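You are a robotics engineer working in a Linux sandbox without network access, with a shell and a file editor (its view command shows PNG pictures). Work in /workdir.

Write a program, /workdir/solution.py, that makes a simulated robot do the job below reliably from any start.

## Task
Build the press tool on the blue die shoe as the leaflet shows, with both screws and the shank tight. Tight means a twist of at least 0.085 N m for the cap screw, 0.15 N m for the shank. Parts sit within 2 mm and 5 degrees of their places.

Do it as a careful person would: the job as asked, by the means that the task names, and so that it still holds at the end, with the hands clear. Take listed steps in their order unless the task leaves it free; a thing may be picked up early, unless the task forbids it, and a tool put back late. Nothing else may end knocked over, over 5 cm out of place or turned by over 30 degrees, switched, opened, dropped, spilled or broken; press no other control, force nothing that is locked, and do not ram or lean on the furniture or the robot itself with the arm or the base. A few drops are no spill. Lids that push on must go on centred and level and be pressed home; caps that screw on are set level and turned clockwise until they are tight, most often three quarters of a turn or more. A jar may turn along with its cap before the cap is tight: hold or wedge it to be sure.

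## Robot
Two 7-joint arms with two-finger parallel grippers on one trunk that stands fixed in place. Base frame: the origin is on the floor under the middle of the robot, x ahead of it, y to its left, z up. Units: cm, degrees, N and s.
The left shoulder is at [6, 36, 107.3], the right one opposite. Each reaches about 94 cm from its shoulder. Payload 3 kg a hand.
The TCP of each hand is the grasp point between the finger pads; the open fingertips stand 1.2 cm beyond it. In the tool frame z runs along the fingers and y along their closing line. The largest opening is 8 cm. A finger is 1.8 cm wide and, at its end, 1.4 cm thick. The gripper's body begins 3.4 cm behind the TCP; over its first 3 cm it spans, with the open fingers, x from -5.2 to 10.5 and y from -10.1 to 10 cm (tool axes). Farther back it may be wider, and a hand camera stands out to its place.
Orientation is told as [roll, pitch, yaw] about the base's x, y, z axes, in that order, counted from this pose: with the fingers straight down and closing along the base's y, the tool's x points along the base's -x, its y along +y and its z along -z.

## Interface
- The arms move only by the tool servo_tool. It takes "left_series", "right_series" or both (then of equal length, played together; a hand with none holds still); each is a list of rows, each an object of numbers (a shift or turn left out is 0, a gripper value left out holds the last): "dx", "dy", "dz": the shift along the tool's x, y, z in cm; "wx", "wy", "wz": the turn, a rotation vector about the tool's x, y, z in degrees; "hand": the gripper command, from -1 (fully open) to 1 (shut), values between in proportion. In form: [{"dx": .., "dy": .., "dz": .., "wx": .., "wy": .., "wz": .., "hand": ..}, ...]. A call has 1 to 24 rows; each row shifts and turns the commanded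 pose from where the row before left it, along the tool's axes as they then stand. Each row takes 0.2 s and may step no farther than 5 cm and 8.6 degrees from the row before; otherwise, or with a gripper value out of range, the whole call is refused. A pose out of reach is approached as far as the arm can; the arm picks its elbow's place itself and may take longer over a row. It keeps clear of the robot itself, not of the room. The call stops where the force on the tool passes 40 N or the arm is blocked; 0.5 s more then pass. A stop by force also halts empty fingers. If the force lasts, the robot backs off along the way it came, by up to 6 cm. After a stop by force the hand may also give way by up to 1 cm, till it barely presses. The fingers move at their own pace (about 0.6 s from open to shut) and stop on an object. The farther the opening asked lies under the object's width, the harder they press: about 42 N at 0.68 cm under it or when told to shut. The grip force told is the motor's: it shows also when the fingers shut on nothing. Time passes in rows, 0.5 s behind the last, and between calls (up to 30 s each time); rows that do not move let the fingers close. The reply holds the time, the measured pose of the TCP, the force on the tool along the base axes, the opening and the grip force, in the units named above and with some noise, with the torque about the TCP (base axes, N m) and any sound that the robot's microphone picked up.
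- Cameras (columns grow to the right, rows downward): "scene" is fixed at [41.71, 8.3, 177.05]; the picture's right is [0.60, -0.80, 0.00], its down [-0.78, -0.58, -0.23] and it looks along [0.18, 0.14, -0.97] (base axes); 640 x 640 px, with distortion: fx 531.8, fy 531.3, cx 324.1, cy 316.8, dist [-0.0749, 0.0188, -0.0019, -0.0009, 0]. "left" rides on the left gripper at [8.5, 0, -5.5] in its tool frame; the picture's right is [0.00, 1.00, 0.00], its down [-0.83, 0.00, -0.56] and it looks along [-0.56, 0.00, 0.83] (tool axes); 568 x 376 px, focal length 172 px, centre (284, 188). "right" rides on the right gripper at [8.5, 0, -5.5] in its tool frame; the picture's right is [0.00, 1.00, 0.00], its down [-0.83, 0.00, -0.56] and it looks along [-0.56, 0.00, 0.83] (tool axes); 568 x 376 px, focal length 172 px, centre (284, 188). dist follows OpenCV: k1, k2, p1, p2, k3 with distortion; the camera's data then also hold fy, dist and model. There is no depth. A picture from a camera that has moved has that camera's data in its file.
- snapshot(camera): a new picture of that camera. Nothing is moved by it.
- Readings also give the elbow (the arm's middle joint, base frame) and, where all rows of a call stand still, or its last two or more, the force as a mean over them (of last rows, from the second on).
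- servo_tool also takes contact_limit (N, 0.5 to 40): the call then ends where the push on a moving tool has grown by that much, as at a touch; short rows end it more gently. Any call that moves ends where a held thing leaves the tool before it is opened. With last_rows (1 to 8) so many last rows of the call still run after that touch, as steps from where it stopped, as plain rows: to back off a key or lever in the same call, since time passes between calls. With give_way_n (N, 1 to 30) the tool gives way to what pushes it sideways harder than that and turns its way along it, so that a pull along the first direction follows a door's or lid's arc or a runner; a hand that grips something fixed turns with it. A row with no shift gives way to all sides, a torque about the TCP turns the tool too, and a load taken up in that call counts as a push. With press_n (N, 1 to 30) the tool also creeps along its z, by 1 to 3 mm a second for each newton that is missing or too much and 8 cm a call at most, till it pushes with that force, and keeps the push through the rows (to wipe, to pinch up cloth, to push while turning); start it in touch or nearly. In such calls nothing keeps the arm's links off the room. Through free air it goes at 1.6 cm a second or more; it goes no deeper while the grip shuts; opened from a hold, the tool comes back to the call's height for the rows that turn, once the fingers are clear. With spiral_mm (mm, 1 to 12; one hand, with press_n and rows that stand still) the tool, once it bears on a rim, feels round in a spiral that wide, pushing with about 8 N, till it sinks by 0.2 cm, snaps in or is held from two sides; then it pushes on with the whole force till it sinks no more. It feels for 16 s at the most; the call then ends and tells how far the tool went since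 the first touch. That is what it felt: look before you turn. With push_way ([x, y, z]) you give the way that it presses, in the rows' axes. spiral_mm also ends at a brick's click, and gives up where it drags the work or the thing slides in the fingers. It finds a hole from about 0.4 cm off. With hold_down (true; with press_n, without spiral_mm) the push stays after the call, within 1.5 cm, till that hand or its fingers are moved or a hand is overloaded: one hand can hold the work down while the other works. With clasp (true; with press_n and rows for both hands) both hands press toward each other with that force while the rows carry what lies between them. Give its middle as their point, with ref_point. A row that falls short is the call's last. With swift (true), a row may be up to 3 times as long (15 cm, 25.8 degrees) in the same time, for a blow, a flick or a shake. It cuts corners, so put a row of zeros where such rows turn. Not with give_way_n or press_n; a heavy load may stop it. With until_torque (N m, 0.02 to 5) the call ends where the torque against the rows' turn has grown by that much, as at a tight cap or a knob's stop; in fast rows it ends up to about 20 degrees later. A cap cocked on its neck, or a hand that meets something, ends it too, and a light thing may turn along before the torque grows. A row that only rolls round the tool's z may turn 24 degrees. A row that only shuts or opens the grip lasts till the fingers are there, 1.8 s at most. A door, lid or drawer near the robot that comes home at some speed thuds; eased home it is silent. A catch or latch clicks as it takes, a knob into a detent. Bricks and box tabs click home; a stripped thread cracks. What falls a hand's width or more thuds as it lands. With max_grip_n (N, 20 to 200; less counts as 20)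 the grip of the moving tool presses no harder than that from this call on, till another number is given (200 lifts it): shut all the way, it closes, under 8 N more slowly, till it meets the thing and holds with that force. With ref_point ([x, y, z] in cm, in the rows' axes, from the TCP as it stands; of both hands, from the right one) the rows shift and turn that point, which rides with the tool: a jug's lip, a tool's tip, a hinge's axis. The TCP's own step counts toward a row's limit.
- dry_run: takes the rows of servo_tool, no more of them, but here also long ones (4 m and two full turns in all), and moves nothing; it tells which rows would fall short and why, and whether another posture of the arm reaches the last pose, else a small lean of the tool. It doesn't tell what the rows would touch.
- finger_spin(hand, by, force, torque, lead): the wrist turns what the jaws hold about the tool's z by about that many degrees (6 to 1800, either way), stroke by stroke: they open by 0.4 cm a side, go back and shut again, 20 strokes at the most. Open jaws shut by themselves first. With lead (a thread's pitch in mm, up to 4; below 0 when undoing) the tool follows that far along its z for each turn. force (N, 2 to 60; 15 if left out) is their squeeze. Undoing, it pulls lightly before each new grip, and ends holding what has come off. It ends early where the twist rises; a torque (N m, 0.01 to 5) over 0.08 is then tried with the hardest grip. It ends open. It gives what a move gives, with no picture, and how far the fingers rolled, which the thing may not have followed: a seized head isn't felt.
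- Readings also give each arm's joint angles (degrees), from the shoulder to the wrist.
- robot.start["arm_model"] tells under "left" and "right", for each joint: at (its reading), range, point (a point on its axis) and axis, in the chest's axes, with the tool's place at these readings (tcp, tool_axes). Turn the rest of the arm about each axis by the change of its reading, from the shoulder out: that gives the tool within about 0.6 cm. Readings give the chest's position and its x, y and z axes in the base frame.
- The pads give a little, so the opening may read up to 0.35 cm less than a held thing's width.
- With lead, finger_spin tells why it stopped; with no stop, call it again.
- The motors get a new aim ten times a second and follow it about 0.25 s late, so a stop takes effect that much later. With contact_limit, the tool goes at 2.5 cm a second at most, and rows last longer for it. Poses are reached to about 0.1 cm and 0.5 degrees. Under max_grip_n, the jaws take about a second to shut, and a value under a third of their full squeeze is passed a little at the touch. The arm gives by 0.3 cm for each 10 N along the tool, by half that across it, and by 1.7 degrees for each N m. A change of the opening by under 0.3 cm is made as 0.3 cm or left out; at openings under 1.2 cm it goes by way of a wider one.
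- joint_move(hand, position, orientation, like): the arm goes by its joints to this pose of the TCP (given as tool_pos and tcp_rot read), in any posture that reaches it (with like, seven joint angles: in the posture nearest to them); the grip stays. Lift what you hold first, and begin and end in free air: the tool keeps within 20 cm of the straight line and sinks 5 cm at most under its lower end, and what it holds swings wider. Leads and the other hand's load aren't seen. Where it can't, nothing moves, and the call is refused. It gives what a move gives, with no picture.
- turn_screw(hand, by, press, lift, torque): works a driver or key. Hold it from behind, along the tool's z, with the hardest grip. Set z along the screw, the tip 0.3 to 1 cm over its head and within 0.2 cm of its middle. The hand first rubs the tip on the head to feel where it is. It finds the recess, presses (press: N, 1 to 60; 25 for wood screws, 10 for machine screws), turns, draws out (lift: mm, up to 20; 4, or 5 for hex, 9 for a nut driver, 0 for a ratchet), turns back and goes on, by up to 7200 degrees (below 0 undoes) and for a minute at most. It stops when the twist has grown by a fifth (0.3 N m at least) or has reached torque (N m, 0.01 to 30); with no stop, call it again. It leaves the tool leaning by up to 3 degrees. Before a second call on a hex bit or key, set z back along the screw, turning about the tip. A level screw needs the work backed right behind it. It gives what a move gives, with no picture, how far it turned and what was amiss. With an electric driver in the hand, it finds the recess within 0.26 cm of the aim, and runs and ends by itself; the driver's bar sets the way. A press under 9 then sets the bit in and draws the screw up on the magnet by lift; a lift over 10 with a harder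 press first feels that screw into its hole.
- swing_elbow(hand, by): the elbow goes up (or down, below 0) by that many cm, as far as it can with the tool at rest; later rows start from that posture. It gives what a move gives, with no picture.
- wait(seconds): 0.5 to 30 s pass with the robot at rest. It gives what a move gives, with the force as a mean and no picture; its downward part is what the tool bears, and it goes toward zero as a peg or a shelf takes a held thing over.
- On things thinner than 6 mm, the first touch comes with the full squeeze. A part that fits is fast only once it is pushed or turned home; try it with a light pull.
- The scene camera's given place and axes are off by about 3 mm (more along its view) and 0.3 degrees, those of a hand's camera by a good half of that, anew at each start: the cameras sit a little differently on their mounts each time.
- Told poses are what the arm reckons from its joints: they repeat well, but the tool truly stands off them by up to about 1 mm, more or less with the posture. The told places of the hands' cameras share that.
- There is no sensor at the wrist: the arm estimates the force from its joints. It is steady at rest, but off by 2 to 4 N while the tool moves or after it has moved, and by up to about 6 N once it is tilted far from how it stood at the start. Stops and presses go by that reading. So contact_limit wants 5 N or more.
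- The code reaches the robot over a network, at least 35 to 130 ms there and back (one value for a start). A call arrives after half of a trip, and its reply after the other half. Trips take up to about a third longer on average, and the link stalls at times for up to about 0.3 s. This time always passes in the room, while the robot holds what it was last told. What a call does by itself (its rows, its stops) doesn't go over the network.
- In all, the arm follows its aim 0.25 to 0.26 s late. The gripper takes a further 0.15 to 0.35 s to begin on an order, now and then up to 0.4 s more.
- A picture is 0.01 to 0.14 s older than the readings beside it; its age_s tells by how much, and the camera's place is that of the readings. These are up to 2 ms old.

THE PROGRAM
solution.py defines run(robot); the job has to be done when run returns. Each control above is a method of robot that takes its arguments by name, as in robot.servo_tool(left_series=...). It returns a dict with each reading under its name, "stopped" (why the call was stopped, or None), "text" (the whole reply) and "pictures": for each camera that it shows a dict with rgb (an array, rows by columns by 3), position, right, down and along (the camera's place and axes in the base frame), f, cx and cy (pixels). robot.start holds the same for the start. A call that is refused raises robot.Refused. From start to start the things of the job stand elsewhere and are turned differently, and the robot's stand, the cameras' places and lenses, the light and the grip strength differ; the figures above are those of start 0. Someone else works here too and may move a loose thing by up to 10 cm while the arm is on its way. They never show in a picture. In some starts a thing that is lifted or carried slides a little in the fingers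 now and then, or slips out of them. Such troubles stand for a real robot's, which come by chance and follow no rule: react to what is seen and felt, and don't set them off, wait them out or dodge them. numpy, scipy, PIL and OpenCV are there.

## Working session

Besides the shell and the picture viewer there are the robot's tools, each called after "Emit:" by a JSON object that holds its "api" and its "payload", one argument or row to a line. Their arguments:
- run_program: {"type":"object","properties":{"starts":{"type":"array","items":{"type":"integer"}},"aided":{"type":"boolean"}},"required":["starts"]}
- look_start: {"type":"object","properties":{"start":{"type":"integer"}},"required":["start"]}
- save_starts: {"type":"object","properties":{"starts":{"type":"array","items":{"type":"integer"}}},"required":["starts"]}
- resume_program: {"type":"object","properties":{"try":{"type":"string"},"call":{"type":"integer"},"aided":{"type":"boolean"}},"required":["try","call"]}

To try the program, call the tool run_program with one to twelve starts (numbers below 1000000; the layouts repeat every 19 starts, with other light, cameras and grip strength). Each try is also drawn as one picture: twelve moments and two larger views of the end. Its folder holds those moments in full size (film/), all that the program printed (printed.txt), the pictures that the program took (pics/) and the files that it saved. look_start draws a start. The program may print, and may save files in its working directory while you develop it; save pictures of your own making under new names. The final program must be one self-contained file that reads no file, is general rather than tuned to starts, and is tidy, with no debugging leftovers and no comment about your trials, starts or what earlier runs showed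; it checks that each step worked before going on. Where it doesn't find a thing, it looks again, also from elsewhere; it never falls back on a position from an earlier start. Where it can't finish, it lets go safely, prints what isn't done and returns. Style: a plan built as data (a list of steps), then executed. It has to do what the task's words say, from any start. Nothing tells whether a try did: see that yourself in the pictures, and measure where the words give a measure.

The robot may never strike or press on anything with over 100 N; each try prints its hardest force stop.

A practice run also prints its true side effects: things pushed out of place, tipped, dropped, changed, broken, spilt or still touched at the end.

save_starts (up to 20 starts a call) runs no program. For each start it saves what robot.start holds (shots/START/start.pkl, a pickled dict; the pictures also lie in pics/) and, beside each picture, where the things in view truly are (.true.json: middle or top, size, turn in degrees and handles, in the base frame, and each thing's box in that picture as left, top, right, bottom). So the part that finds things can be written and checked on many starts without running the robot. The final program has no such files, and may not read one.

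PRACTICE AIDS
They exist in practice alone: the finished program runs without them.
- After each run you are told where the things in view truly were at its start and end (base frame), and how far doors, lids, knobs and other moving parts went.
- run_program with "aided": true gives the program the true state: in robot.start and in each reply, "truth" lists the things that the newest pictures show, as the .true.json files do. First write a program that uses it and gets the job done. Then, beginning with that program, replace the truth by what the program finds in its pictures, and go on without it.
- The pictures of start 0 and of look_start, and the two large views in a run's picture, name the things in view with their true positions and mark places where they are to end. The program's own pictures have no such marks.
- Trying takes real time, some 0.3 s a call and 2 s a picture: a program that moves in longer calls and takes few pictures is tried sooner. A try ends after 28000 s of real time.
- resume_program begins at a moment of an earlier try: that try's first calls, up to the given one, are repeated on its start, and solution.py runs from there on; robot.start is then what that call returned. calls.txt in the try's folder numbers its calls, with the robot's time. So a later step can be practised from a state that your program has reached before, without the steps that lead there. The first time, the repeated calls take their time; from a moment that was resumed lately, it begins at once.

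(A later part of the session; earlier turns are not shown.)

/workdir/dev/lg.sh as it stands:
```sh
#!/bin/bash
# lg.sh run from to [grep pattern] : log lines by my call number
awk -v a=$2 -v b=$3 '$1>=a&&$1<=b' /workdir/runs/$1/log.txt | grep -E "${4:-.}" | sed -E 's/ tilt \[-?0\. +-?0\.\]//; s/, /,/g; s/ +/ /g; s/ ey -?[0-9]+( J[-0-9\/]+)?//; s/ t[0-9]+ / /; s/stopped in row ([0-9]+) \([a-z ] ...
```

Emit:
{"api": "run_program", "payload": {
  "starts": [38,39,40,44,45,49,53,54,55,56],
  "aided": true
}}

```text
start 38: the program ran to its end; ended at 2431 s after 1481 calls; force stops 0; side effects: none; picture: runs/029_start38/film.png
truly, at the start (base frame, cm): guide pillar middle [57.5, 43.9, 79.3], turned -85.0 degrees; die bush middle [51.7, 11.9, 75.1], turned 88.0 degrees; die spring middle [82.4, 13.4, 75.5], turned 114.0 degrees; punch middle [57.8, 39.4, 77.3], turned -85.0 degrees; guide pillar middle [52.7, 43.5, 79.3], turned -85.0 degrees; die bush middle [60.2, 19.7, 75.1], turned 7.0 degrees; die spring middle [74.3, 20.2, 75.5], turned 88.0 degrees; punch middle [53.0, 39.0, 77.3], turned -85.0 degrees; stripper plate middle [53.4, -15.1, 75.8], turned -91.0 degrees; punch plate middle [60.6, -15.2, 76.0], turned -91.0 degrees; clamp bridge middle [67.8, -15.3, 76.3], turned -91.0 degrees; cap screw middle [58.1, 35.4, 76.7], turned -85.0 degrees; cap screw middle [53.4, 35.0, 76.7], turned -85.0 degrees; shank middle [56.1, 30.2, 77.6], turned -85.0 degrees; wooden rest middle [60.6, -15.2, 74.7], turned -91.0 degrees; white tool block middle [55.7, 36.2, 75.3], turned -85.0 degrees
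truly, at the end (base frame, cm): guide pillar middle [66.0, 0.8, 79.0], turned -124.0 degrees; die spring middle [66.0, 0.8, 80.0], turned 53.0 degrees; guide pillar middle [66.0, 13.2, 79.0], turned -124.0 degrees; die spring middle [66.0, 13.2, 80.0], turned 99.0 degrees; stripper plate middle [66.0, 7.0, 78.1], turned -89.0 degrees; punch plate middle [66.0, 7.0, 82.1], turned -90.0 degrees; clamp bridge middle [66.0, 7.0, 83.6], turned -90.0 degrees; cap screw middle [66.0, 10.7, 83.6], turned -141.0 degrees; cap screw middle [66.0, 3.3, 83.6], turned -148.0 degrees; shank middle [66.0, 7.0, 85.6], turned -32.0 degrees; hex driver middle [81.3, -21.2, 80.9], turned 176.0 degrees; wooden rest middle [60.6, -15.2, 74.7], turned -91.0 degrees; new wheel middle [65.0, 72.0, 75.6], turned -90.0 degrees; white tool block middle [55.7, 36.2, 75.3], turned -85.0 degrees; driver stand middle [81.2, -21.3, 76.0], turned -95.0 degrees
335 punch plate: the right DROP
425 left punch: the left DROP
511 left punch: the punch is nowhere to be seen
532 left punch: the punch is no longer where it was
620 left punch: the punch cannot be reached where it is
778 clamp bridge: the right DROP
1008 tighten the left cap screw: the right DROP
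1165 tighten the left cap screw: the hex driver is not in its stand
1250 tighten the left cap screw: the hex driver is no longer where it was
1381 shank: the left DROP
1478 The press tool is built.
1481 END pi0.0 pi0.0 bu? bu? pl0.0y1 sp0.0 sp0.0 pl0.0y0 pu3.0 pu0.1 br0.0y0 sc0.0 sc0.0 sh0.0

start 39: the program ran to its end; ended at 2163 s after 1304 calls; force stops 0; side effects: none; picture: runs/029_start39/film.png
truly, at the start (base frame, cm): guide pillar middle [66.1, 29.0, 79.3], turned -104.0 degrees; die bush middle [61.9, 40.3, 75.1], turned 64.0 degrees; die spring middle [81.5, 27.1, 75.5], turned -108.0 degrees; punch middle [65.0, 24.6, 77.3], turned -104.0 degrees; guide pillar middle [61.5, 30.2, 79.3], turned -104.0 degrees; die bush middle [47.6, 0.9, 75.1], turned 65.0 degrees; die spring middle [51.7, 9.4, 75.5], turned -118.0 degrees; punch middle [60.4, 25.8, 77.3], turned -104.0 degrees; stripper plate middle [48.8, -33.4, 75.8], turned -84.0 degrees; punch plate middle [56.0, -32.6, 76.0], turned -84.0 degrees; clamp bridge middle [63.1, -31.9, 76.3], turned -84.0 degrees; cap screw middle [64.0, 20.7, 76.7], turned -104.0 degrees; cap screw middle [59.4, 21.9, 76.7], turned -104.0 degrees; shank middle [60.5, 16.5, 77.6], turned -104.0 degrees; hex driver middle [68.8, -16.2, 80.9], turned -128.0 degrees; white tool block middle [61.9, 22.3, 75.3], turned -104.0 degrees
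truly, at the end (base frame, cm): guide pillar middle [61.0, 3.2, 79.0], turned -124.0 degrees; die spring middle [61.1, 3.2, 80.0], turned -138.0 degrees; guide pillar middle [61.0, -9.2, 79.0], turned -124.0 degrees; die spring middle [61.0, -9.2, 80.0], turned -170.0 degrees; stripper plate middle [61.0, -3.0, 78.1], turned -90.0 degrees; punch plate middle [61.0, -3.0, 82.1], turned -90.0 degrees; clamp bridge middle [61.0, -3.0, 83.6], turned -90.0 degrees; cap screw middle [61.0, -6.7, 83.6], turned -163.0 degrees; cap screw middle [61.0, 0.7, 83.6], turned -168.0 degrees; shank middle [61.0, -3.0, 85.6], turned -43.0 degrees; new wheel middle [60.0, 62.0, 75.6], turned -90.0 degrees; wooden rest middle [56.0, -32.6, 74.7], turned -84.0 degrees; hex driver middle [68.9, -16.0, 80.9], turned 97.0 degrees; wheel guard middle [65.0, 83.0, 85.6], turned -90.0 degrees; worn wheel middle [65.0, 83.0, 83.0], turned -90.0 degrees; driver stand middle [69.0, -16.3, 76.0], turned -128.0 degrees
245 left die spring: the die spring is no longer where it was
362 punch plate: the right DROP
534 clamp bridge: the right DROP
650 right cap screw: the left DROP
934 tighten the left cap screw: the right DROP
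1167 shank: the left DROP
1301 The press tool is built.
1304 END pi0.0 pi0.0 bu? bu? pl0.0y0 sp0.1 sp0.0 pl0.0y0 pu? pu? br0.0y0 sc0.0 sc0.0 sh0.0

start 40: the program ran to its end; ended at 1189 s after 717 calls; force stops 0; side effects: none; picture: runs/029_start40/film.png
truly, at the start (base frame, cm): guide pillar middle [73.9, 20.8, 79.3], turned -84.0 degrees; die bush middle [82.3, 20.9, 75.1], turned -146.0 degrees; die spring middle [84.7, -5.3, 75.5], turned -151.0 degrees; punch middle [74.4, 16.3, 77.3], turned -84.0 degrees; guide pillar middle [69.2, 20.3, 79.3], turned -84.0 degrees; die bush middle [62.9, -7.8, 75.1], turned -120.0 degrees; die spring middle [84.7, -20.7, 75.5], turned 178.0 degrees; punch middle [69.6, 15.8, 77.3], turned -84.0 degrees; stripper plate middle [59.1, -36.8, 75.8], turned -84.0 degrees; punch plate middle [66.3, -36.1, 76.0], turned -84.0 degrees; clamp bridge middle [73.4, -35.3, 76.3], turned -84.0 degrees; cap screw middle [74.8, 12.4, 76.7], turned -84.0 degrees; cap screw middle [70.1, 11.9, 76.7], turned -84.0 degrees; shank middle [73.0, 7.1, 77.6], turned -84.0 degrees; wooden rest middle [66.3, -36.1, 74.7], turned -84.0 degrees; hex driver middle [84.8, -43.1, 80.9], turned -53.0 degrees
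truly, at the end (base frame, cm): guide pillar middle [71.0, -6.8, 79.0], turned -164.0 degrees; die spring middle [71.0, -6.9, 80.0], turned -108.0 degrees; punch middle [74.4, 16.7, 77.3], turned -85.0 degrees; guide pillar middle [71.0, -19.2, 79.0], turned -79.0 degrees; die spring middle [89.9, -8.4, 75.2], turned 18.0 degrees; punch middle [69.7, 16.0, 77.3], turned -82.0 degrees; stripper plate middle [71.0, -13.0, 78.1], turned -90.0 degrees; punch plate middle [66.3, -36.1, 76.0], turned -84.0 degrees; clamp bridge middle [73.5, -35.3, 76.3], turned -84.0 degrees; cap screw middle [75.0, 12.9, 76.8], turned -64.0 degrees; cap screw middle [70.3, 12.1, 76.7], turned -82.0 degrees; shank middle [73.3, 7.4, 77.6], turned -82.0 degrees; new wheel middle [70.0, 52.0, 75.6], turned -90.0 degrees; wheel guard middle [75.0, 73.0, 85.6], turned -90.0 degrees; hex driver middle [84.8, -43.1, 80.9], turned -53.0 degrees; wooden rest middle [66.3, -36.1, 74.7], turned -84.0 degrees
58 fetch each far die spring: the die spring is no longer where it was
94 left guide pillar: the left DROP
362 right die bush: the left DROP
481 left die spring: the right stopped in row 5 (right hand): the held thing left the tool
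520 left die spring: the right stopped in row 5 (right hand): the held thing left the tool
601 right die spring: the right stopped in row 5 (right hand): the held thing left the tool
622 right die spring: the die spring cannot be reached where it is
631 right die spring: the die spring cannot be reached where it is
640 right die spring: the die spring cannot be reached where it is
649 right die spring: the die spring cannot be reached where it is
658 right die spring: the die spring cannot be reached where it is
667 right die spring: the die spring cannot be reached where it is
676 right die spring: the die spring cannot be reached where it is
685 right die spring: the die spring cannot be reached where it is
694 right die spring: the die spring cannot be reached where it is
703 right die spring: the die spring cannot be reached where it is
712 right die spring: the die spring cannot be reached where it is
714 Not done: right die spring; punch plate; left punch; right punch; clamp bridge; left cap screw; right cap screw; line up the bridge; run down the left cap screw; run down the right cap screw; tighten the left cap screw; tighten the right cap screw; put the hex driver back; shank; run down the shank; tighten the shank; square up the tool
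717 END pi0.0/180 pi0.0 bu0.0 bu0.0 pl0.0y0 sp0.1 sp12.3 pl24.3y6 pu27.7 pu30.7 br23.6y6 sc22.5 sc29.6 sh22.0

start 44: the program ran to its end; ended at 3268 s after 1627 calls; force stops 0; side effects: none; picture: runs/029_start44/film.png
truly, at the start (base frame, cm): guide pillar middle [54.3, 24.7, 79.3], turned -89.0 degrees; die bush middle [69.7, -3.1, 75.1], turned -24.0 degrees; die spring middle [55.5, 4.1, 75.5], turned -103.0 degrees; punch middle [54.4, 20.2, 77.3], turned -89.0 degrees; guide pillar middle [49.5, 24.6, 79.3], turned -89.0 degrees; die bush middle [72.3, -15.1, 75.1], turned 129.0 degrees; die spring middle [67.3, 24.3, 75.5], turned 25.0 degrees; punch middle [49.6, 20.1, 77.3], turned -89.0 degrees; stripper plate middle [48.2, -33.1, 75.8], turned -108.0 degrees; punch plate middle [55.1, -35.4, 76.0], turned -108.0 degrees; clamp bridge middle [61.9, -37.7, 76.3], turned -108.0 degrees; cap screw middle [54.5, 16.2, 76.7], turned -89.0 degrees; cap screw middle [49.7, 16.1, 76.7], turned -89.0 degrees; shank middle [52.2, 11.1, 77.6], turned -89.0 degrees; white tool block middle [52.0, 17.1, 75.3], turned -89.0 degrees; hex driver middle [74.8, -33.0, 80.9], turned -111.0 degrees
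truly, at the end (base frame, cm): guide pillar middle [61.1, -6.8, 79.0], turned -124.0 degrees; die spring middle [61.2, -6.9, 80.0], turned -104.0 degrees; punch middle [61.1, -11.6, 80.7], turned -111.0 degrees; guide pillar middle [60.9, -19.2, 79.0], turned -124.0 degrees; die spring middle [60.8, -19.3, 80.0], turned -31.0 degrees; stripper plate middle [61.0, -13.0, 78.1], turned -91.0 degrees; punch plate middle [61.0, -13.1, 82.1], turned -93.0 degrees; clamp bridge middle [61.0, -13.1, 83.6], turned -93.0 degrees; cap screw middle [61.2, -9.4, 83.6], turned -156.0 degrees; cap screw middle [60.8, -16.8, 83.6], turned -156.0 degrees; shank middle [47.2, -5.9, 76.0], turned -51.0 degrees; wheel guard middle [65.0, 73.0, 85.6], turned -90.0 degrees; worn wheel middle [65.0, 73.0, 83.0], turned -90.0 degrees; new wheel middle [60.0, 52.0, 75.6], turned -90.0 degrees; hex driver middle [75.0, -33.0, 80.9], turned -112.0 degrees; wooden rest middle [55.1, -35.4, 74.7], turned -108.0 degrees
220 stripper plate: the right DROP
343 right die spring: the left stopped in row 9 (left hand): the held thing left the tool
431 punch plate: the right DROP
771 tighten the left cap screw: the right DROP
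913 shank: the right stopped in row 3 (right hand): the held thing left the tool
946 shank: the shank is no longer where it was
1152 shank: no grip is found for the shank
1216 shank: no grip is found for the shank
1283 shank: no grip is found for the shank
1437 shank: no grip is found for the shank
1557 shank: the shank cannot be reached where it is
1566 shank: the shank cannot be reached where it is
1594 shank: the shank cannot be reached where it is
1603 shank: the shank cannot be reached where it is
1612 shank: the shank cannot be reached where it is
1621 shank: the shank cannot be reached where it is
1624 Not done: shank; run down the shank; tighten the shank; square up the tool
1627 END pi0.1/2 pi0.1/2 bu? bu? pl0.0y-1 sp0.2 sp0.2 pl0.1y-3 pu0.1 pu2.9 br0.1y-3 sc0.2 sc0.2 sh18.2/180

start 45: the program ran to its end; ended at 1624 s after 968 calls; force stops 0; side effects: none; picture: runs/029_start45/film.png
truly, at the start (base frame, cm): guide pillar middle [56.2, 31.6, 79.3], turned -115.0 degrees; die bush middle [52.9, 10.0, 75.1], turned 76.0 degrees; die spring middle [69.8, 6.6, 75.5], turned 34.0 degrees; punch middle [54.3, 27.6, 77.3], turned -115.0 degrees; guide pillar middle [51.9, 33.7, 79.3], turned -115.0 degrees; die bush middle [54.3, 1.1, 75.1], turned -19.0 degrees; die spring middle [49.5, -1.9, 75.5], turned 17.0 degrees; punch middle [49.9, 29.6, 77.3], turned -115.0 degrees; stripper plate middle [48.1, -18.4, 75.8], turned -108.0 degrees; punch plate middle [54.9, -20.6, 76.0], turned -108.0 degrees; clamp bridge middle [61.7, -22.9, 76.3], turned -108.0 degrees; cap screw middle [52.6, 24.0, 76.7], turned -115.0 degrees; cap screw middle [48.2, 26.0, 76.7], turned -115.0 degrees; shank middle [48.3, 20.4, 77.6], turned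 -115.0 degrees; wooden rest middle [54.9, -20.6, 74.7], turned -108.0 degrees; white tool block middle [50.8, 25.9, 75.3], turned -115.0 degrees
truly, at the end (base frame, cm): guide pillar middle [61.0, -4.2, 79.0], turned -146.0 degrees; die spring middle [61.0, -4.2, 80.0], turned 84.0 degrees; guide pillar middle [60.9, 8.2, 79.0], turned -146.0 degrees; die spring middle [60.9, 8.2, 80.0], turned 67.0 degrees; stripper plate middle [61.0, 2.0, 78.1], turned -89.0 degrees; punch plate middle [60.9, 2.0, 82.1], turned -90.0 degrees; clamp bridge middle [60.9, 2.0, 83.6], turned -90.0 degrees; cap screw middle [60.9, -1.7, 83.6], turned -172.0 degrees; cap screw middle [60.9, 5.7, 83.6], turned -165.0 degrees; shank middle [60.9, 2.0, 85.6], turned -111.0 degrees; new wheel middle [60.0, 67.0, 75.6], turned -90.0 degrees; wooden rest middle [54.9, -20.6, 74.7], turned -108.0 degrees; hex driver middle [83.4, -24.3, 80.9], turned -138.0 degrees; wheel guard middle [65.0, 88.0, 85.6], turned -90.0 degrees; driver stand middle [83.4, -24.4, 76.0], turned -108.0 degrees; worn wheel middle [65.0, 88.0, 83.0], turned -90.0 degrees
463 clamp bridge: the right DROP
721 tighten the left cap screw: the right DROP
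868 shank: the right DROP
965 The press tool is built.
968 END pi0.1 pi0.0 bu? bu? pl0.0y1 sp0.1 sp0.0 pl0.1y0 pu? pu? br0.1y0 sc0.1 sc0.1 sh0.1

start 49: the program ran to its end; ended at 1217 s after 766 calls; force stops 0; side effects: none; picture: runs/029_start49/film.png
truly, at the start (base frame, cm): guide pillar middle [69.5, 39.9, 79.3], turned -74.0 degrees; die bush middle [75.2, -4.7, 75.1], turned -127.0 degrees; die spring middle [49.1, 8.8, 75.5], turned 61.0 degrees; punch middle [70.7, 35.5, 77.3], turned -74.0 degrees; guide pillar middle [64.9, 38.5, 79.3], turned -74.0 degrees; die bush middle [54.2, 16.8, 75.1], turned -138.0 degrees; die spring middle [49.7, 32.1, 75.5], turned 51.0 degrees; punch middle [66.1, 34.2, 77.3], turned -74.0 degrees; stripper plate middle [52.3, -18.7, 75.8], turned -100.0 degrees; punch plate middle [59.4, -19.9, 76.0], turned -100.0 degrees; clamp bridge middle [66.5, -21.2, 76.3], turned -100.0 degrees; cap screw middle [71.9, 31.7, 76.7], turned -74.0 degrees; cap screw middle [67.3, 30.4, 76.7], turned -74.0 degrees; shank middle [71.0, 26.2, 77.6], turned -74.0 degrees; new wheel middle [65.0, 67.0, 75.6], turned -90.0 degrees; white tool block middle [69.3, 32.0, 75.3], turned -74.0 degrees
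truly, at the end (base frame, cm): guide pillar middle [66.0, 8.2, 79.0], turned -101.0 degrees; die spring middle [49.1, 8.8, 75.5], turned 61.0 degrees; punch middle [70.7, 35.5, 77.3], turned -74.0 degrees; guide pillar middle [66.0, -4.2, 79.0], turned -101.0 degrees; die spring middle [49.7, 32.1, 75.5], turned 51.0 degrees; punch middle [66.1, 34.2, 77.3], turned -74.0 degrees; stripper plate middle [60.3, -6.3, 75.9], turned -34.0 degrees; punch plate middle [66.0, 2.0, 78.3], turned -90.0 degrees; clamp bridge middle [66.5, -21.2, 76.3], turned -100.0 degrees; cap screw middle [71.9, 31.7, 76.7], turned -74.0 degrees; cap screw middle [67.3, 30.4, 76.7], turned -74.0 degrees; shank middle [71.0, 26.2, 77.6], turned -74.0 degrees; hex driver middle [80.4, -22.5, 80.9], turned -59.0 degrees; new wheel middle [65.0, 67.0, 75.6], turned -90.0 degrees; wooden rest middle [59.4, -19.9, 74.7], turned -100.0 degrees; driver stand middle [80.5, -22.3, 76.0], turned -59.0 degrees
213 stripper plate: the right DROP
269 stripper plate: the left it fell short
354 stripper plate: the stripper plate is nowhere to be seen
386 stripper plate: the stripper plate is no longer where it was
448 stripper plate: the stripper plate is not seen in its place
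479 stripper plate: the stripper plate is no longer where it was
545 stripper plate: the stripper plate is not seen in its place
573 stripper plate: the stripper plate is no longer where it was
601 stripper plate: the stripper plate is no longer where it was
634 stripper plate: the stripper plate is no longer where it was
697 stripper plate: the stripper plate is not seen in its place
761 stripper plate: the stripper plate is not seen in its place
763 Not done: stripper plate; left die spring; right die spring; punch plate; left punch; right punch; clamp bridge; left cap screw; right cap screw; line up the bridge; run down the left cap screw; run down the right cap screw; tighten the left cap screw; tighten the right cap screw; put the hex driver back; shank; run down the shank; tighten the shank; square up the tool
766 END pi0.0 pi0.0 bu? bu? pl10.3/61y56 sp17.5 sp21.8 pl3.8y0 pu30.9 pu33.9 br24.3y-10 sc25.7 sc32.8 sh26.0

start 53: the program ran to its end; ended at 2475 s after 1547 calls; force stops 0; side effects: none; picture: runs/029_start53/film.png
truly, at the start (base frame, cm): guide pillar middle [51.0, 23.5, 79.3], turned -89.0 degrees; die bush middle [77.0, -2.9, 75.1], turned 8.0 degrees; die spring middle [76.1, 13.7, 75.5], turned -78.0 degrees; punch middle [51.1, 19.0, 77.3], turned -89.0 degrees; guide pillar middle [46.2, 23.4, 79.3], turned -89.0 degrees; die bush middle [73.1, 3.8, 75.1], turned 91.0 degrees; die spring middle [61.0, 3.8, 75.5], turned 106.0 degrees; punch middle [46.3, 18.9, 77.3], turned -89.0 degrees; stripper plate middle [47.6, -30.2, 75.8], turned -82.0 degrees; punch plate middle [54.7, -29.2, 76.0], turned -82.0 degrees; clamp bridge middle [61.8, -28.2, 76.3], turned -82.0 degrees; cap screw middle [51.2, 15.0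, 76.7], turned -89.0 degrees; cap screw middle [46.4, 14.9, 76.7], turned -89.0 degrees; shank middle [48.9, 10.0, 77.6], turned -89.0 degrees; hex driver middle [57.9, -42.5, 80.9], turned -82.0 degrees; wooden rest middle [54.7, -29.2, 74.7], turned -82.0 degrees
truly, at the end (base frame, cm): guide pillar middle [56.0, -1.8, 79.0], turned 146.0 degrees; die spring middle [56.0, -14.2, 80.0], turned -118.0 degrees; guide pillar middle [56.0, -14.2, 79.0], turned -34.0 degrees; stripper plate middle [56.0, -8.0, 78.1], turned -89.0 degrees; punch plate middle [56.0, -8.1, 82.1], turned -90.0 degrees; clamp bridge middle [56.0, -8.0, 83.6], turned -90.0 degrees; cap screw middle [56.0, -4.4, 83.6], turned -94.0 degrees; cap screw middle [56.0, -11.8, 83.6], turned -148.0 degrees; shank middle [56.0, -8.0, 85.6], turned -127.0 degrees; hex driver middle [58.3, -42.3, 80.9], turned -82.0 degrees; new wheel middle [55.0, 57.0, 75.6], turned -90.0 degrees; driver stand middle [58.1, -42.3, 76.0], turned -82.0 degrees; wheel guard middle [60.0, 78.0, 85.6], turned -90.0 degrees; worn wheel middle [60.0, 78.0, 83.0], turned -90.0 degrees; wooden rest middle [54.7, -29.2, 74.7], turned -82.0 degrees
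61 left guide pillar: the left DROP
109 right guide pillar: the left DROP
238 right die bush: the die bush is not in the fingers
370 stripper plate: the right DROP
453 left die spring: the right stopped in row 5 (right hand): the held thing left the tool
662 right punch: the left DROP
748 right punch: the punch cannot be reached where it is
841 right punch: the punch cannot be reached where it is
932 right punch: the punch is nowhere to be seen
955 right punch: the punch is no longer where it was
1126 left cap screw: the right DROP
1188 left cap screw: the right it fell short
1448 shank: the right DROP
1544 The press tool is built.
1547 END pi0.0 pi0.0/180 bu? bu? pl0.0y1 sp0.0 sp0.0 pl0.1y0 pu? pu? br0.0y0 sc0.1 sc0.1 sh0.0

start 54: the program ran to its end; ended at 2316 s after 1408 calls; force stops 0; side effects: none; picture: runs/029_start54/film.png
truly, at the start (base frame, cm): guide pillar middle [66.2, 32.6, 79.3], turned -93.0 degrees; die bush middle [80.7, 8.7, 75.1], turned -176.0 degrees; die spring middle [82.4, 13.4, 75.5], turned 145.0 degrees; punch middle [66.0, 28.1, 77.3], turned -93.0 degrees; guide pillar middle [61.4, 32.8, 79.3], turned -93.0 degrees; die bush middle [57.0, 10.6, 75.1], turned -156.0 degrees; die spring middle [74.3, 30.4, 75.5], turned 111.0 degrees; punch middle [61.2, 28.3, 77.3], turned -93.0 degrees; stripper plate middle [61.7, -21.8, 75.8], turned -77.0 degrees; punch plate middle [68.7, -20.2, 76.0], turned -77.0 degrees; clamp bridge middle [75.7, -18.7, 76.3], turned -77.0 degrees; cap screw middle [65.8, 24.1, 76.7], turned -93.0 degrees; cap screw middle [61.0, 24.3, 76.7], turned -93.0 degrees; shank middle [63.2, 19.2, 77.6], turned -93.0 degrees; white tool block middle [63.4, 25.2, 75.3], turned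 -93.0 degrees
truly, at the end (base frame, cm): guide pillar middle [71.0, -4.2, 79.0], turned -124.0 degrees; die spring middle [71.0, -4.2, 80.0], turned 83.0 degrees; guide pillar middle [71.0, 8.2, 79.0], turned -101.0 degrees; die spring middle [71.0, 8.2, 80.0], turned 71.0 degrees; stripper plate middle [71.0, 2.0, 78.1], turned -89.0 degrees; punch plate middle [71.0, 1.9, 82.1], turned -90.0 degrees; clamp bridge middle [71.0, 2.0, 83.6], turned 90.0 degrees; cap screw middle [71.0, 5.6, 83.6], turned -148.0 degrees; cap screw middle [71.0, -1.8, 83.6], turned -160.0 degrees; shank middle [71.0, 2.0, 85.6], turned -98.0 degrees; new wheel middle [70.0, 67.0, 75.6], turned -90.0 degrees; wooden rest middle [68.7, -20.2, 74.7], turned -77.0 degrees; hex driver middle [87.8, -28.2, 80.9], turned -172.0 degrees; driver stand middle [87.8, -28.3, 76.0], turned -82.0 degrees; wheel guard middle [75.0, 88.0, 85.6], turned -90.0 degrees; white tool block middle [63.4, 25.2, 75.3], turned -93.0 degrees
342 punch plate: the right DROP
406 punch plate: the punch plate is not seen in its place
559 clamp bridge: the right DROP
835 tighten the left cap screw: the right DROP
994 tighten the left cap screw: the hex driver is not in its stand
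1049 tighten the left cap screw: the fingers met something over the hex driver
1157 tighten the left cap screw: the hex driver is not in its stand
1405 The press tool is built.
1408 END pi0.0 pi0.0 bu? bu? pl0.0y1 sp0.0 sp0.0 pl0.1y0 pu? pu? br0.0y0 sc0.1 sc0.1 sh0.0

start 55: the program ran to its end; ended at 1833 s after 1101 calls; force stops 0; side effects: none; picture: runs/029_start55/film.png
truly, at the start (base frame, cm): guide pillar middle [60.4, 40.9, 79.3], turned -100.0 degrees; die bush middle [64.4, 11.9, 75.1], turned -177.0 degrees; die spring middle [63.8, 3.1, 75.5], turned -15.0 degrees; punch middle [59.6, 36.5, 77.3], turned -100.0 degrees; guide pillar middle [55.7, 41.7, 79.3], turned -100.0 degrees; die bush middle [68.6, 6.6, 75.1], turned 154.0 degrees; die spring middle [43.2, 19.2, 75.5], turned -35.0 degrees; punch middle [54.9, 37.3, 77.3], turned -100.0 degrees; stripper plate middle [46.1, -13.7, 75.8], turned -102.0 degrees; punch plate middle [53.1, -15.2, 76.0], turned -102.0 degrees; clamp bridge middle [60.2, -16.6, 76.3], turned -102.0 degrees; cap screw middle [58.9, 32.5, 76.7], turned -100.0 degrees; cap screw middle [54.2, 33.4, 76.7], turned -100.0 degrees; shank middle [55.7, 28.0, 77.6], turned -100.0 degrees; hex driver middle [73.6, -21.5, 80.9], turned -81.0 degrees; leaflet middle [90.4, 5.7, 87.3], turned -95.0 degrees
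truly, at the end (base frame, cm): guide pillar middle [56.0, 13.2, 79.0], turned -124.0 degrees; die spring middle [56.0, 0.8, 80.0], turned -76.0 degrees; punch middle [56.0, 5.5, 80.7], turned -140.0 degrees; guide pillar middle [56.0, 0.8, 79.0], turned -146.0 degrees; die spring middle [56.0, 13.2, 80.0], turned -47.0 degrees; punch middle [56.0, 8.5, 80.7], turned -67.0 degrees; stripper plate middle [56.0, 7.0, 78.1], turned -89.0 degrees; punch plate middle [56.0, 7.0, 82.1], turned -90.0 degrees; clamp bridge middle [56.0, 7.0, 83.6], turned -90.0 degrees; cap screw middle [56.0, 10.7, 83.6], turned -159.0 degrees; cap screw middle [56.0, 3.3, 83.6], turned -166.0 degrees; shank middle [56.0, 7.0, 85.6], turned -127.0 degrees; hex driver middle [74.0, -21.2, 80.9], turned -81.0 degrees; new wheel middle [55.0, 72.0, 75.6], turned -90.0 degrees; driver stand middle [73.8, -21.3, 76.0], turned -81.0 degrees; wooden rest middle [53.1, -15.2, 74.7], turned -102.0 degrees
257 left die spring: the left DROP
390 punch plate: the right DROP
443 left punch: the left DROP
530 left punch: the punch cannot be reached where it is
970 shank: the left DROP
1098 The press tool is built.
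1101 END pi0.0 pi0.0 bu? bu? pl0.0y1 sp0.0 sp0.0 pl0.0y0 pu0.0 pu0.0 br0.0y0 sc0.0 sc0.0 sh0.0

start 56: the program ran to its end; ended at 2047 s after 1317 calls; force stops 0; side effects: none; picture: runs/029_start56/film.png
truly, at the start (base frame, cm): guide pillar middle [64.2, 24.7, 79.3], turned -101.0 degrees; die bush middle [79.3, 4.9, 75.1], turned -60.0 degrees; die spring middle [82.3, -9.5, 75.5], turned 44.0 degrees; punch middle [63.3, 20.3, 77.3], turned -101.0 degrees; guide pillar middle [59.5, 25.7, 79.3], turned -101.0 degrees; die bush middle [78.0, 23.2, 75.1], turned -120.0 degrees; die spring middle [77.8, -2.8, 75.5], turned -82.0 degrees; punch middle [58.6, 21.2, 77.3], turned -101.0 degrees; stripper plate middle [59.7, -34.5, 75.8], turned -86.0 degrees; punch plate middle [66.9, -34.0, 76.0], turned -86.0 degrees; clamp bridge middle [74.1, -33.5, 76.3], turned -86.0 degrees; cap screw middle [62.6, 16.4, 76.7], turned -101.0 degrees; cap screw middle [57.9, 17.3, 76.7], turned -101.0 degrees; shank middle [59.3, 11.9, 77.6], turned -101.0 degrees; white tool block middle [60.4, 17.8, 75.3], turned -101.0 degrees; wooden rest middle [66.9, -34.0, 74.7], turned -86.0 degrees
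truly, at the end (base frame, cm): guide pillar middle [71.0, -14.2, 79.0], turned -72.0 degrees; die spring middle [71.0, -14.2, 80.0], turned -56.0 degrees; punch middle [78.7, -13.5, 74.5], turned 32.0 degrees; guide pillar middle [71.0, -1.8, 79.0], turned -122.0 degrees; die spring middle [71.0, -1.8, 80.0], turned -12.0 degrees; punch middle [71.0, -6.5, 80.7], turned -56.0 degrees; stripper plate middle [71.0, -8.0, 78.1], turned -90.0 degrees; punch plate middle [71.0, -8.1, 82.1], turned -90.0 degrees; clamp bridge middle [74.1, -33.5, 76.3], turned -86.0 degrees; cap screw middle [62.6, 16.4, 76.7], turned -101.0 degrees; cap screw middle [57.9, 17.3, 76.7], turned -101.0 degrees; shank middle [59.3, 11.9, 77.6], turned -101.0 degrees; new wheel middle [70.0, 57.0, 75.6], turned -90.0 degrees; wooden rest middle [66.9, -34.0, 74.7], turned -86.0 degrees; wheel guard middle [75.0, 78.0, 85.6], turned -90.0 degrees; hex driver middle [83.7, -28.5, 80.9], turned -84.0 degrees
173 right die bush: the left stopped in row 4 (left hand): the held thing left the tool
430 left punch: the left DROP
514 left punch: the punch is nowhere to be seen
534 left punch: the punch is no longer where it was
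621 left punch: the punch is nowhere to be seen
665 left punch: the punch does not go in
679 left punch: the punch does not go in
719 right punch: the punch is no longer where it was
738 right punch: the punch is no longer where it was
832 right punch: the punch is nowhere to be seen
852 right punch: the punch is no longer where it was
944 right punch: the punch is nowhere to be seen
966 right punch: the punch is no longer where it was
1063 right punch: the punch is nowhere to be seen
1084 right punch: the punch is no longer where it was
1176 right punch: the punch is nowhere to be seen
1196 right punch: the punch is no longer where it was
1291 right punch: the punch is nowhere to be seen
1312 right punch: the punch is no longer where it was
1314 Not done: right punch; clamp bridge; left cap screw; right cap screw; line up the bridge; run down the left cap screw; run down the right cap screw; tighten the left cap screw; tighten the right cap screw; put the hex driver back; shank; run down the shank; tighten the shank; square up the tool
1317 END pi0.0 pi0.0 bu? bu? pl0.0y0 sp0.0 sp0.0 pl0.1y0 pu0.0 pu3.0 br26.7y4 sc23.4 sc30.1 sh24.4
```

```bash
cd /workdir && W=130 dev/lg.sh 029_start56 425 625 'PRINT|LOCATE|DROP'; echo; W=130 dev/lg.sh 029_start55 440 560 'PRINT|LOCATE|DROP'; echo;  W=130 dev/lg.sh 029_start53 660 850 'PRINT|LOCATE|DROP'; echo; W=130 dev/lg.sh 029_start38 420 512 'PRINT|LOCATE|DROP'
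```

```text
430 PRINT left punch: the left DROP
442 LOCATE punch [436,439,442] spread 16.0 score 0.59 [ 55.85 -16.25 81.35] tilt 97 TRUE err [-15.15 -9.65 0.65] y-57.0 t0
453 LOCATE punch [447,450,453] spread 3.0 score 0.43 [ 57.13 -14.58 84.88] tilt 93 TRUE err [-13.87 -7.98 4.18] y-57.0 t0
462 LOCATE punch [456,459,462] spread 3.0 score 0.25 [ 49.71 -19.38 74.47] tilt 86 TRUE err [-21.29 -12.78 -6.23] y-57.0 t0
472 LOCATE punch [466,469,472] spread 3.0 score 0.48 [55.58 4.63 82.97] tilt 133 TRUE err [ -7.72 -15.67 5.67] y-101.0 t0
484 LOCATE punch [478,481,484] spread 34 score 0.41 [ 51.79 -12.57 78.84] tilt 125 TRUE err [-19.21 -5.97 -1.86] y-57.0 t0
494 LOCATE punch [488,491,494] spread 3.0 score 0.26 [ 49.86 -14.84 74.47] tilt 86 TRUE err [-21.14 -8.24 -6.23] y-57.0 t0
505 LOCATE punch [499,502,505] spread 3.0 score 0.54 [73.48 -4.66 77.66] tilt 114 TRUE err [ 2.48 1.94 -3.04] y-57.0 t0
514 LOCATE punch [508,511,514] spread 3.0 score 0.25 [ 49.86 -11.54 74.47] tilt 86 TRUE err [-21.14 -4.94 -6.23] y-57.0 t0
514 PRINT left punch: the punch is nowhere to be seen
534 PRINT left punch: the punch is no longer where it was
543 LOCATE punch [537,540,543] spread 3.0 score 0.33 [55.97 21.07 79.43] tilt 78 TRUE err [-7.33 0.77 2.13] y-101.0 t0
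553 LOCATE punch [547,550,553] spread 16.0 score 0.38 [50.23 22.79 77.68] tilt 126 TRUE err [-13.07 2.49 0.38] y-101.0 t0
562 LOCATE punch [556,559,562] spread 3.0 score 0.34 [49.7 19.3 74.47] tilt 86 TRUE err [-13.6 -1. -2.83] y-101.0 t0
571 LOCATE punch [565,568,571] spread 3.0 score 0.41 [48.35 22.92 76.74] tilt 90 TRUE err [-14.95 2.62 -0.56] y-101.0 t0
581 LOCATE punch [575,578,581] spread 3.0 score 0.34 [55.98 21.14 79.24] tilt 82 TRUE err [-7.32 0.84 1.94] y-101.0 t0
591 LOCATE punch [585,588,591] spread 34 score 0.48 [70.89 -6.58 80.75] tilt 0 TRUE err [-0.11 0.02 0.05] y-57.0 t0
601 LOCATE punch [595,598,601] spread 3.0 score 0.57 [70.95 -6.59 80.75] tilt 0 TRUE err [-0.05 0.01 0.05] y-57.0 t0
612 LOCATE punch [606,609,612] spread 3.0 score 0.30 [49.88 16.67 74.47] tilt 86 TRUE err [-13.42 -3.63 -2.83] y-101.0 t0
621 LOCATE punch [615,618,621] spread 3.0 score 0.29 [49.75 14.98 74.47] tilt 86 TRUE err [-13.55 -5.32 -2.83] y-101.0 t0
621 PRINT left punch: the punch is nowhere to be seen

443 PRINT left punch: the left DROP
455 LOCATE punch [449,452,455] spread 16.0 score 0.53 [39.62 -1.49 80.01] tilt 130 TRUE err [-16.28 -9.89 -0.69] y-72.0 t0
466 LOCATE punch [460,463,466] spread 3.0 score 0.40 [39.32 0.11 86.62] tilt 87 TRUE err [-16.58 -8.29 5.92] y-72.0 t0
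477 LOCATE punch [471,474,477] spread 3.0 score 0.35 [37.49 18.15 87.88] tilt 82 TRUE err [-18.41 9.75 7.18] y-72.0 t0
488 LOCATE punch [482,485,488] spread 3.0 score 0.55 [58.23 10.79 76.87] tilt 86 TRUE err [ 2.33 2.39 -3.83] y-72.0 t0
498 LOCATE punch [492,495,498] spread 34 score 0.41 [54.96 37.51 77.3 ] tilt 0 TRUE err [-4.64 1.01 0. ] y-100.0 t0
508 LOCATE punch [502,505,508] spread 3.0 score 0.30 [57.3 39.32 78.1 ] tilt 98 TRUE err [-2.3 2.82 0.8 ] y-100.0 t0
519 LOCATE punch [513,516,519] spread 3.0 score 0.60 [58.42 9.24 76.87] tilt 86 TRUE err [ 2.52 0.84 -3.83] y-72.0 t0
530 LOCATE punch [524,527,530] spread 3.0 score 0.27 [34.81 21.36 74.47] tilt 86 TRUE err [-21.09 12.96 -6.23] y-72.0 t0
530 PRINT left punch: the punch cannot be reached where it is
541 LOCATE punch [535,538,541] spread 3.0 score 0.72 [55.97 8.48 80.75] tilt 0 TRUE err [0.07 0.08 0.05] y-72.0 t0
551 LOCATE punch [545,548,551] spread 16.0 score 0.59 [55.99 8.49 80.75] tilt 0 TRUE err [0.09 0.09 0.05] y-72.0 t0
560 LOCATE punch [554,557,560] spread 3.0 score 0.65 [54.2 9.9 78.97] tilt 86 TRUE err [-1.7 1.5 -1.73] y-72.0 t0

662 PRINT right punch: the left DROP
674 LOCATE punch [668,671,674] spread 16.0 score 0.50 [55.94 -9.47 80.75] tilt 0 TRUE err [0.04 0.03 0.05] y-146.0 t0
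683 LOCATE punch [677,680,683] spread 3.0 score 0.62 [58.1 -5.95 76.87] tilt 86 TRUE err [ 2.1 0.55 -3.93] y-111.0 t0
694 LOCATE punch [688,691,694] spread 3.0 score 0.30 [ 34. -20.16 76.07] tilt 44 TRUE err [-21.9 -10.66 -4.63] y-146.0 t0
705 LOCATE punch [699,702,705] spread 3.0 score 0.32 [39.17 -1.16 87.41] tilt 135 TRUE err [-16.83 5.34 6.61] y-111.0 t0
716 LOCATE punch [710,713,716] spread 34 score 0.32 [34.93 5.47 74.47] tilt 86 TRUE err [-21.07 11.97 -6.33] y-111.0 t0
726 LOCATE punch [720,723,726] spread 3.0 score 0.24 [34.91 8.14 74.47] tilt 86 TRUE err [-21.09 14.64 -6.33] y-111.0 t0
737 LOCATE punch [731,734,737] spread 3.0 score 0.48 [55.94 -9.45 80.75] tilt 0 TRUE err [0.04 0.05 0.05] y-146.0 t0
748 LOCATE punch [742,745,748] spread 3.0 score 0.28 [46.27 21.21 77.07] tilt 86 TRUE err [-9.73 27.71 -3.73] y-111.0 t0
748 PRINT right punch: the punch cannot be reached where it is
759 LOCATE punch [753,756,759] spread 3.0 score 0.62 [58.13 -5.9 76.87] tilt 86 TRUE err [ 2.13 0.6 -3.93] y-111.0 t0
769 LOCATE punch [763,766,769] spread 16.0 score 0.66 [55.95 -9.45 80.75] tilt 0 TRUE err [0.05 0.05 0.05] y-146.0 t0
778 LOCATE punch [772,775,778] spread 3.0 score 0.61 [55.94 -9.48 80.75] tilt 0 TRUE err [0.04 0.02 0.05] y-146.0 t0
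787 LOCATE punch [781,784,787] spread 3.0 score 0.57 [58.13 -5.93 76.87] tilt 86 TRUE err [ 2.13 0.57 -3.93] y-111.0 t0
797 LOCATE punch [791,794,797] spread 3.0 score 0.31 [44.61 3.29 85.4 ] tilt 135 TRUE err [-11.39 9.79 4.6 ] y-111.0 t0
808 LOCATE punch [802,805,808] spread 34 score 0.48 [57.97 -5.89 76.87] tilt 86 TRUE err [ 1.97 0.61 -3.93] y-111.0 t0
817 LOCATE punch [811,814,817] spread 3.0 score 0.60 [58.09 -5.98 76.87] tilt 86 TRUE err [ 2.09 0.52 -3.93] y-111.0 t0
830 LOCATE punch [824,827,830] spread 3.0 score 0.58 [ 57.78 -39.08 74.47] tilt 86 TRUE err [ 1.88 -29.58 -6.23] y-146.0 t0
841 LOCATE punch [835,838,841] spread 3.0 score 0.46 [53.12 -9.5 86.52] tilt 120 TRUE err [-2.78 0. 5.82] y-146.0 t0
841 PRINT right punch: the punch cannot be reached where it is
850 LOCATE punch [844,847,850] spread 3.0 score 0.53 [58.36 -8.26 76.87] tilt 86 TRUE err [ 2.46 1.24 -3.83] y-146.0 t0

425 PRINT left punch: the left DROP
437 LOCATE punch [431,434,437] spread 16.0 score 0.62 [58.17 24.1 77.52] tilt 129 TRUE err [ 0.37 -15.3 0.22] y-85.0 t0
446 LOCATE punch [440,443,446] spread 3.0 score 0.35 [57.39 26.56 75.08] tilt 95 TRUE err [ -0.41 -12.84 -2.22] y-85.0 t0
457 LOCATE punch [451,454,457] spread 3.0 score 0.56 [68.49 11.3 76.87] tilt 86 TRUE err [ 2.49 2.8 -3.83] y-57.0 t0
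468 LOCATE punch [462,465,468] spread 3.0 score 0.43 [51.56 7. 86.58] tilt 119 TRUE err [-14.44 -1.5 5.88] y-57.0 t0
479 LOCATE punch [473,476,479] spread 34 score 0.44 [53.29 39.1 77.3 ] tilt 0 TRUE err [-4.51 -0.3 0. ] y-85.0 t0
489 LOCATE punch [483,486,489] spread 3.0 score 0.25 [53.99 41.71 77.07] tilt 86 TRUE err [-3.81 2.31 -0.23] y-85.0 t0
500 LOCATE punch [494,497,500] spread 3.0 score 0.56 [68.48 8.76 76.87] tilt 86 TRUE err [ 2.48 0.26 -3.83] y-57.0 t0
511 LOCATE punch [505,508,511] spread 3.0 score 0.31 [44.96 21.42 74.47] tilt 86 TRUE err [-12.84 -17.98 -2.83] y-85.0 t0
511 PRINT left punch: the punch is nowhere to be seen
```

```bash
cd /workdir && W=170 dev/lg.sh 029_start44 905 1160 'PRINT|LOCATE|DROP|PLAN|push.*=10'; echo; W=190 dev/lg.sh 029_start40 460 622 'PRINT|LOCATE|DROP|PLAN|left the|<take r'| grep -v 'look_around\|=8'
```

```text
913 PRINT shank: the right r3: the held thing left the tool
925 LOCATE shank [919,922,925] spread 16.0 score 0.82 [46.11 8.92 75.95] tilt 0 TRUE err [0.01 0.02 0.05] y-69.0 t180
934 LOCATE shank [928,931,934] spread 3.0 score 0.83 [46.12 8.93 75.95] tilt 0 TRUE err [0.02 0.03 0.05] y-69.0 t180
934 PLAN shank right cost 0.7 [46.12 8.93 77.2 ] yaw 180 lean -0 [ 60.98 -13. 87.25] yaw 80 lean -0
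946 PRINT shank: the shank is no longer where it was
956 LOCATE shank [950,953,956] spread 3.0 score 0.81 [46.13 8.93 75.95] tilt 180 TRUE err [0.03 0.03 0.05] y-69.0 t180
963 feel<push l contact=10 [44.76,10.97,75.66] [-0.3,34.1,-165.3] F [1.8,0.5,-0.9] Tz 0.08 w 0.0 32.2 !! r6: touch
974 LOCATE shank [968,971,974] spread 3.0 score 0.37 [44.4 3.75 82.7 ] tilt 83 TRUE err [-1.9 -4.65 6.7 ] y-65.0 t180
984 LOCATE shank [978,981,984] spread 16.0 score 0.77 [46.09 8.28 75.42] tilt 8 TRUE err [-0.21 -0.12 -0.58] y-65.0 t180
993 LOCATE shank [987,990,993] spread 3.0 score 0.81 [46.29 8.38 75.95] tilt 180 TRUE err [-0.01 -0.02 -0.05] y-65.0 t180
1000 feel<push r contact=10 [45.53,1.86,75.71] [-0.1,33.9,-179.9] F [-0.7,-0.6,0.2] Tz 0.1 w 0.0 31.5 
1011 LOCATE shank [1005,1008,1011] spread 3.0 score 0.72 [46.61 -0.69 75.95] tilt 180 
1021 LOCATE shank [1015,1018,1021] spread 16.0 score 0.87 [46.6 -0.67 75.95] tilt 180 
1030 LOCATE shank [1024,1027,1030] spread 3.0 score 0.77 [46.61 -0.69 75.95] tilt 180 
1038 feel<push l contact=10 [46.61,2.36,75.35] [0.2,-7.8,-90.0] F [0.7,-1.1,1.4] Tz -0.05 w 0.0 32.1 !! r3: touch
1049 LOCATE shank [1043,1046,1049] spread 3.0 score 0.72 [46.66 -0.72 75.95] tilt 180 
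1059 LOCATE shank [1053,1056,1059] spread 16.0 score 0.75 [46.64 -0.69 75.95] tilt 0 
1068 LOCATE shank [1062,1065,1068] spread 3.0 score 0.56 [46.63 -0.68 75.95] tilt 180 
1079 LOCATE shank [1073,1076,1079] spread 3.0 score 0.25 [52.13 11.16 77.65] tilt 0 
1090 LOCATE shank [1084,1087,1090] spread 3.0 score 0.21 [ 63.32 -13.3 81.98] tilt 92 
1101 LOCATE shank [1095,1098,1101] spread 34 score 0.93 [46.61 -0.67 75.95] tilt 0 
1110 LOCATE shank [1104,1107,1110] spread 3.0 score 0.65 [46.61 -0.68 75.95] tilt 180 
1121 LOCATE shank [1115,1118,1121] spread 3.0 score 0.28 [51.99 11.18 77.65] tilt 0 
1132 LOCATE shank [1126,1129,1132] spread 3.0 score 0.33 [39.07 -4.49 75.25] tilt 90 
1141 feel<push r contact=10 [46.7,-1.26,75.47] [0.1,8.0,90.1] F [1.2,1.6,0.4] Tz 0.0 w 0.0 32.4 
1152 LOCATE shank [1146,1149,1152] spread 3.0 score 0.74 [46.62 -3.53 75.95] tilt 180 TRUE err [ 0.02 0.07 -0.05] y-56.0 t180
1152 PRINT shank: no grip is found for the shank
1155 feel<push r contact=10 [46.61,-4.08,75.51] [-0.2,8.1,89.8] F [-0.4,2.1,1.1] Tz -0.06 w 0.0 32.6 

463 PLAN die spring right cost 3.2 [ 78.34 -10.71 76.5 ] yaw 20 lean -0 [71. -6.87 81. ] yaw 80 lean -0
479 fingers<take r [78.44,-10.62,76.47] [-0.1,-0.1,20.2] F [-0.3,0.7,0.1] Tz 0.22 w 2.2 44.1 
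480 feel<take r contact=18 [78.42,-10.63,79.03] [-0.1,-0.1,20.2] F [-1.8,0.5,-0.5] Tz -0.01 w 2.2 44.0 
481 move<travel r [78.4,-10.61,88.11] [-0.1,-0.2,20.3] F [-0.8,1.3,-0.7] Tz -0.05 w 0.0 33.8 !! r5: the held thing left the tool
481 PRINT left die spring: the right r5: the held thing left the tool
493 LOCATE die spring [487,490,493] spread 16.0 score 0.96 [ 77.87 -10.08 75.5 ] tilt 0 TRUE err [-0.03 0.12 0. ] y-145.0 t0
502 LOCATE die spring [496,499,502] spread 3.0 score 0.95 [ 77.83 -10.07 75.5 ] tilt 0 TRUE err [-0.07 0.13 0. ] y-145.0 t0
502 PLAN die spring right cost 3.3 [ 77.83 -10.07 76.5 ] yaw 10 lean -0 [71. -6.87 81. ] yaw 80 lean -0
518 fingers<take r [77.83,-10.13,76.51] [-0.1,0.0,10.0] F [-0.7,1.5,-0.3] Tz 0.16 w 2.22 43.6 
519 feel<take r contact=18 [77.84,-10.14,79.01] [-0.1,0.0,10.0] F [-1.1,1.4,-1.3] Tz 0.06 w 2.16 43.4 
520 move<travel r [77.84,-10.12,87.7] [-0.1,-0.1,10.0] F [-1.2,1.1,-0.8] Tz -0.18 w 0.0 34.6 !! r5: the held thing left the tool
520 PRINT left die spring: the right r5: the held thing left the tool
532 LOCATE die spring [526,529,532] spread 16.0 score 0.95 [77.83 -9.12 75.5 ] tilt 0 TRUE err [-0.07 0.18 0. ] y-167.0 t0
541 LOCATE die spring [535,538,541] spread 3.0 score 0.97 [77.88 -9.22 75.5 ] tilt 0 TRUE err [-0.02 0.08 0. ] y-167.0 t0
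541 PLAN die spring right cost 3.2 [77.88 -9.22 76.5 ] yaw 20 lean -0 [71. -6.87 81. ] yaw 80 lean -0
557 fingers<take r [77.77,-9.18,76.48] [0.1,0.1,20.0] F [-0.6,1.9,0.3] Tz 0.17 w 2.22 44.0 
558 feel<take r contact=18 [77.78,-9.14,78.94] [0.0,0.1,20.0] F [-0.4,0.1,-0.9] Tz 0.02 w 2.22 44.0 
580 PLAN die spring right cost 5.4 [ 84.65 -20.68 76.61] yaw 30 lean 8 [ 71. -19.27 81.11] yaw 70 lean 8
597 fingers<take r [84.59,-20.61,76.66] [0.0,-8.0,30.0] F [-0.4,0.3,0.3] Tz 0.15 w 2.24 43.3 
598 feel<take r contact=18 [84.59,-20.59,79.15] [0.0,-8.0,30.0] F [-0.9,0.7,-1.1] Tz -0.08 w 2.24 44.1 
601 move<travel r [77.2,-19.92,97.65] [4.2,-3.6,2.2] F [0.0,0.8,0.2] Tz -0.06 w 0.0 33.3 !! heard: thud r5: the held thing left the tool
601 PRINT right die spring: the right r5: the held thing left the tool
613 LOCATE die spring [607,610,613] spread 16.0 score 0.76 [89.87 -8.14 75.13] tilt 90 TRUE err [-0.03 0.26 -0.07] y18.0 t90
622 LOCATE die spring [616,619,622] spread 3.0 score 0.74 [89.86 -8.2 75.13] tilt 90 TRUE err [-0.04 0.2 -0.07] y18.0 t90
622 PRINT right die spring: the die spring cannot be reached where it is
```

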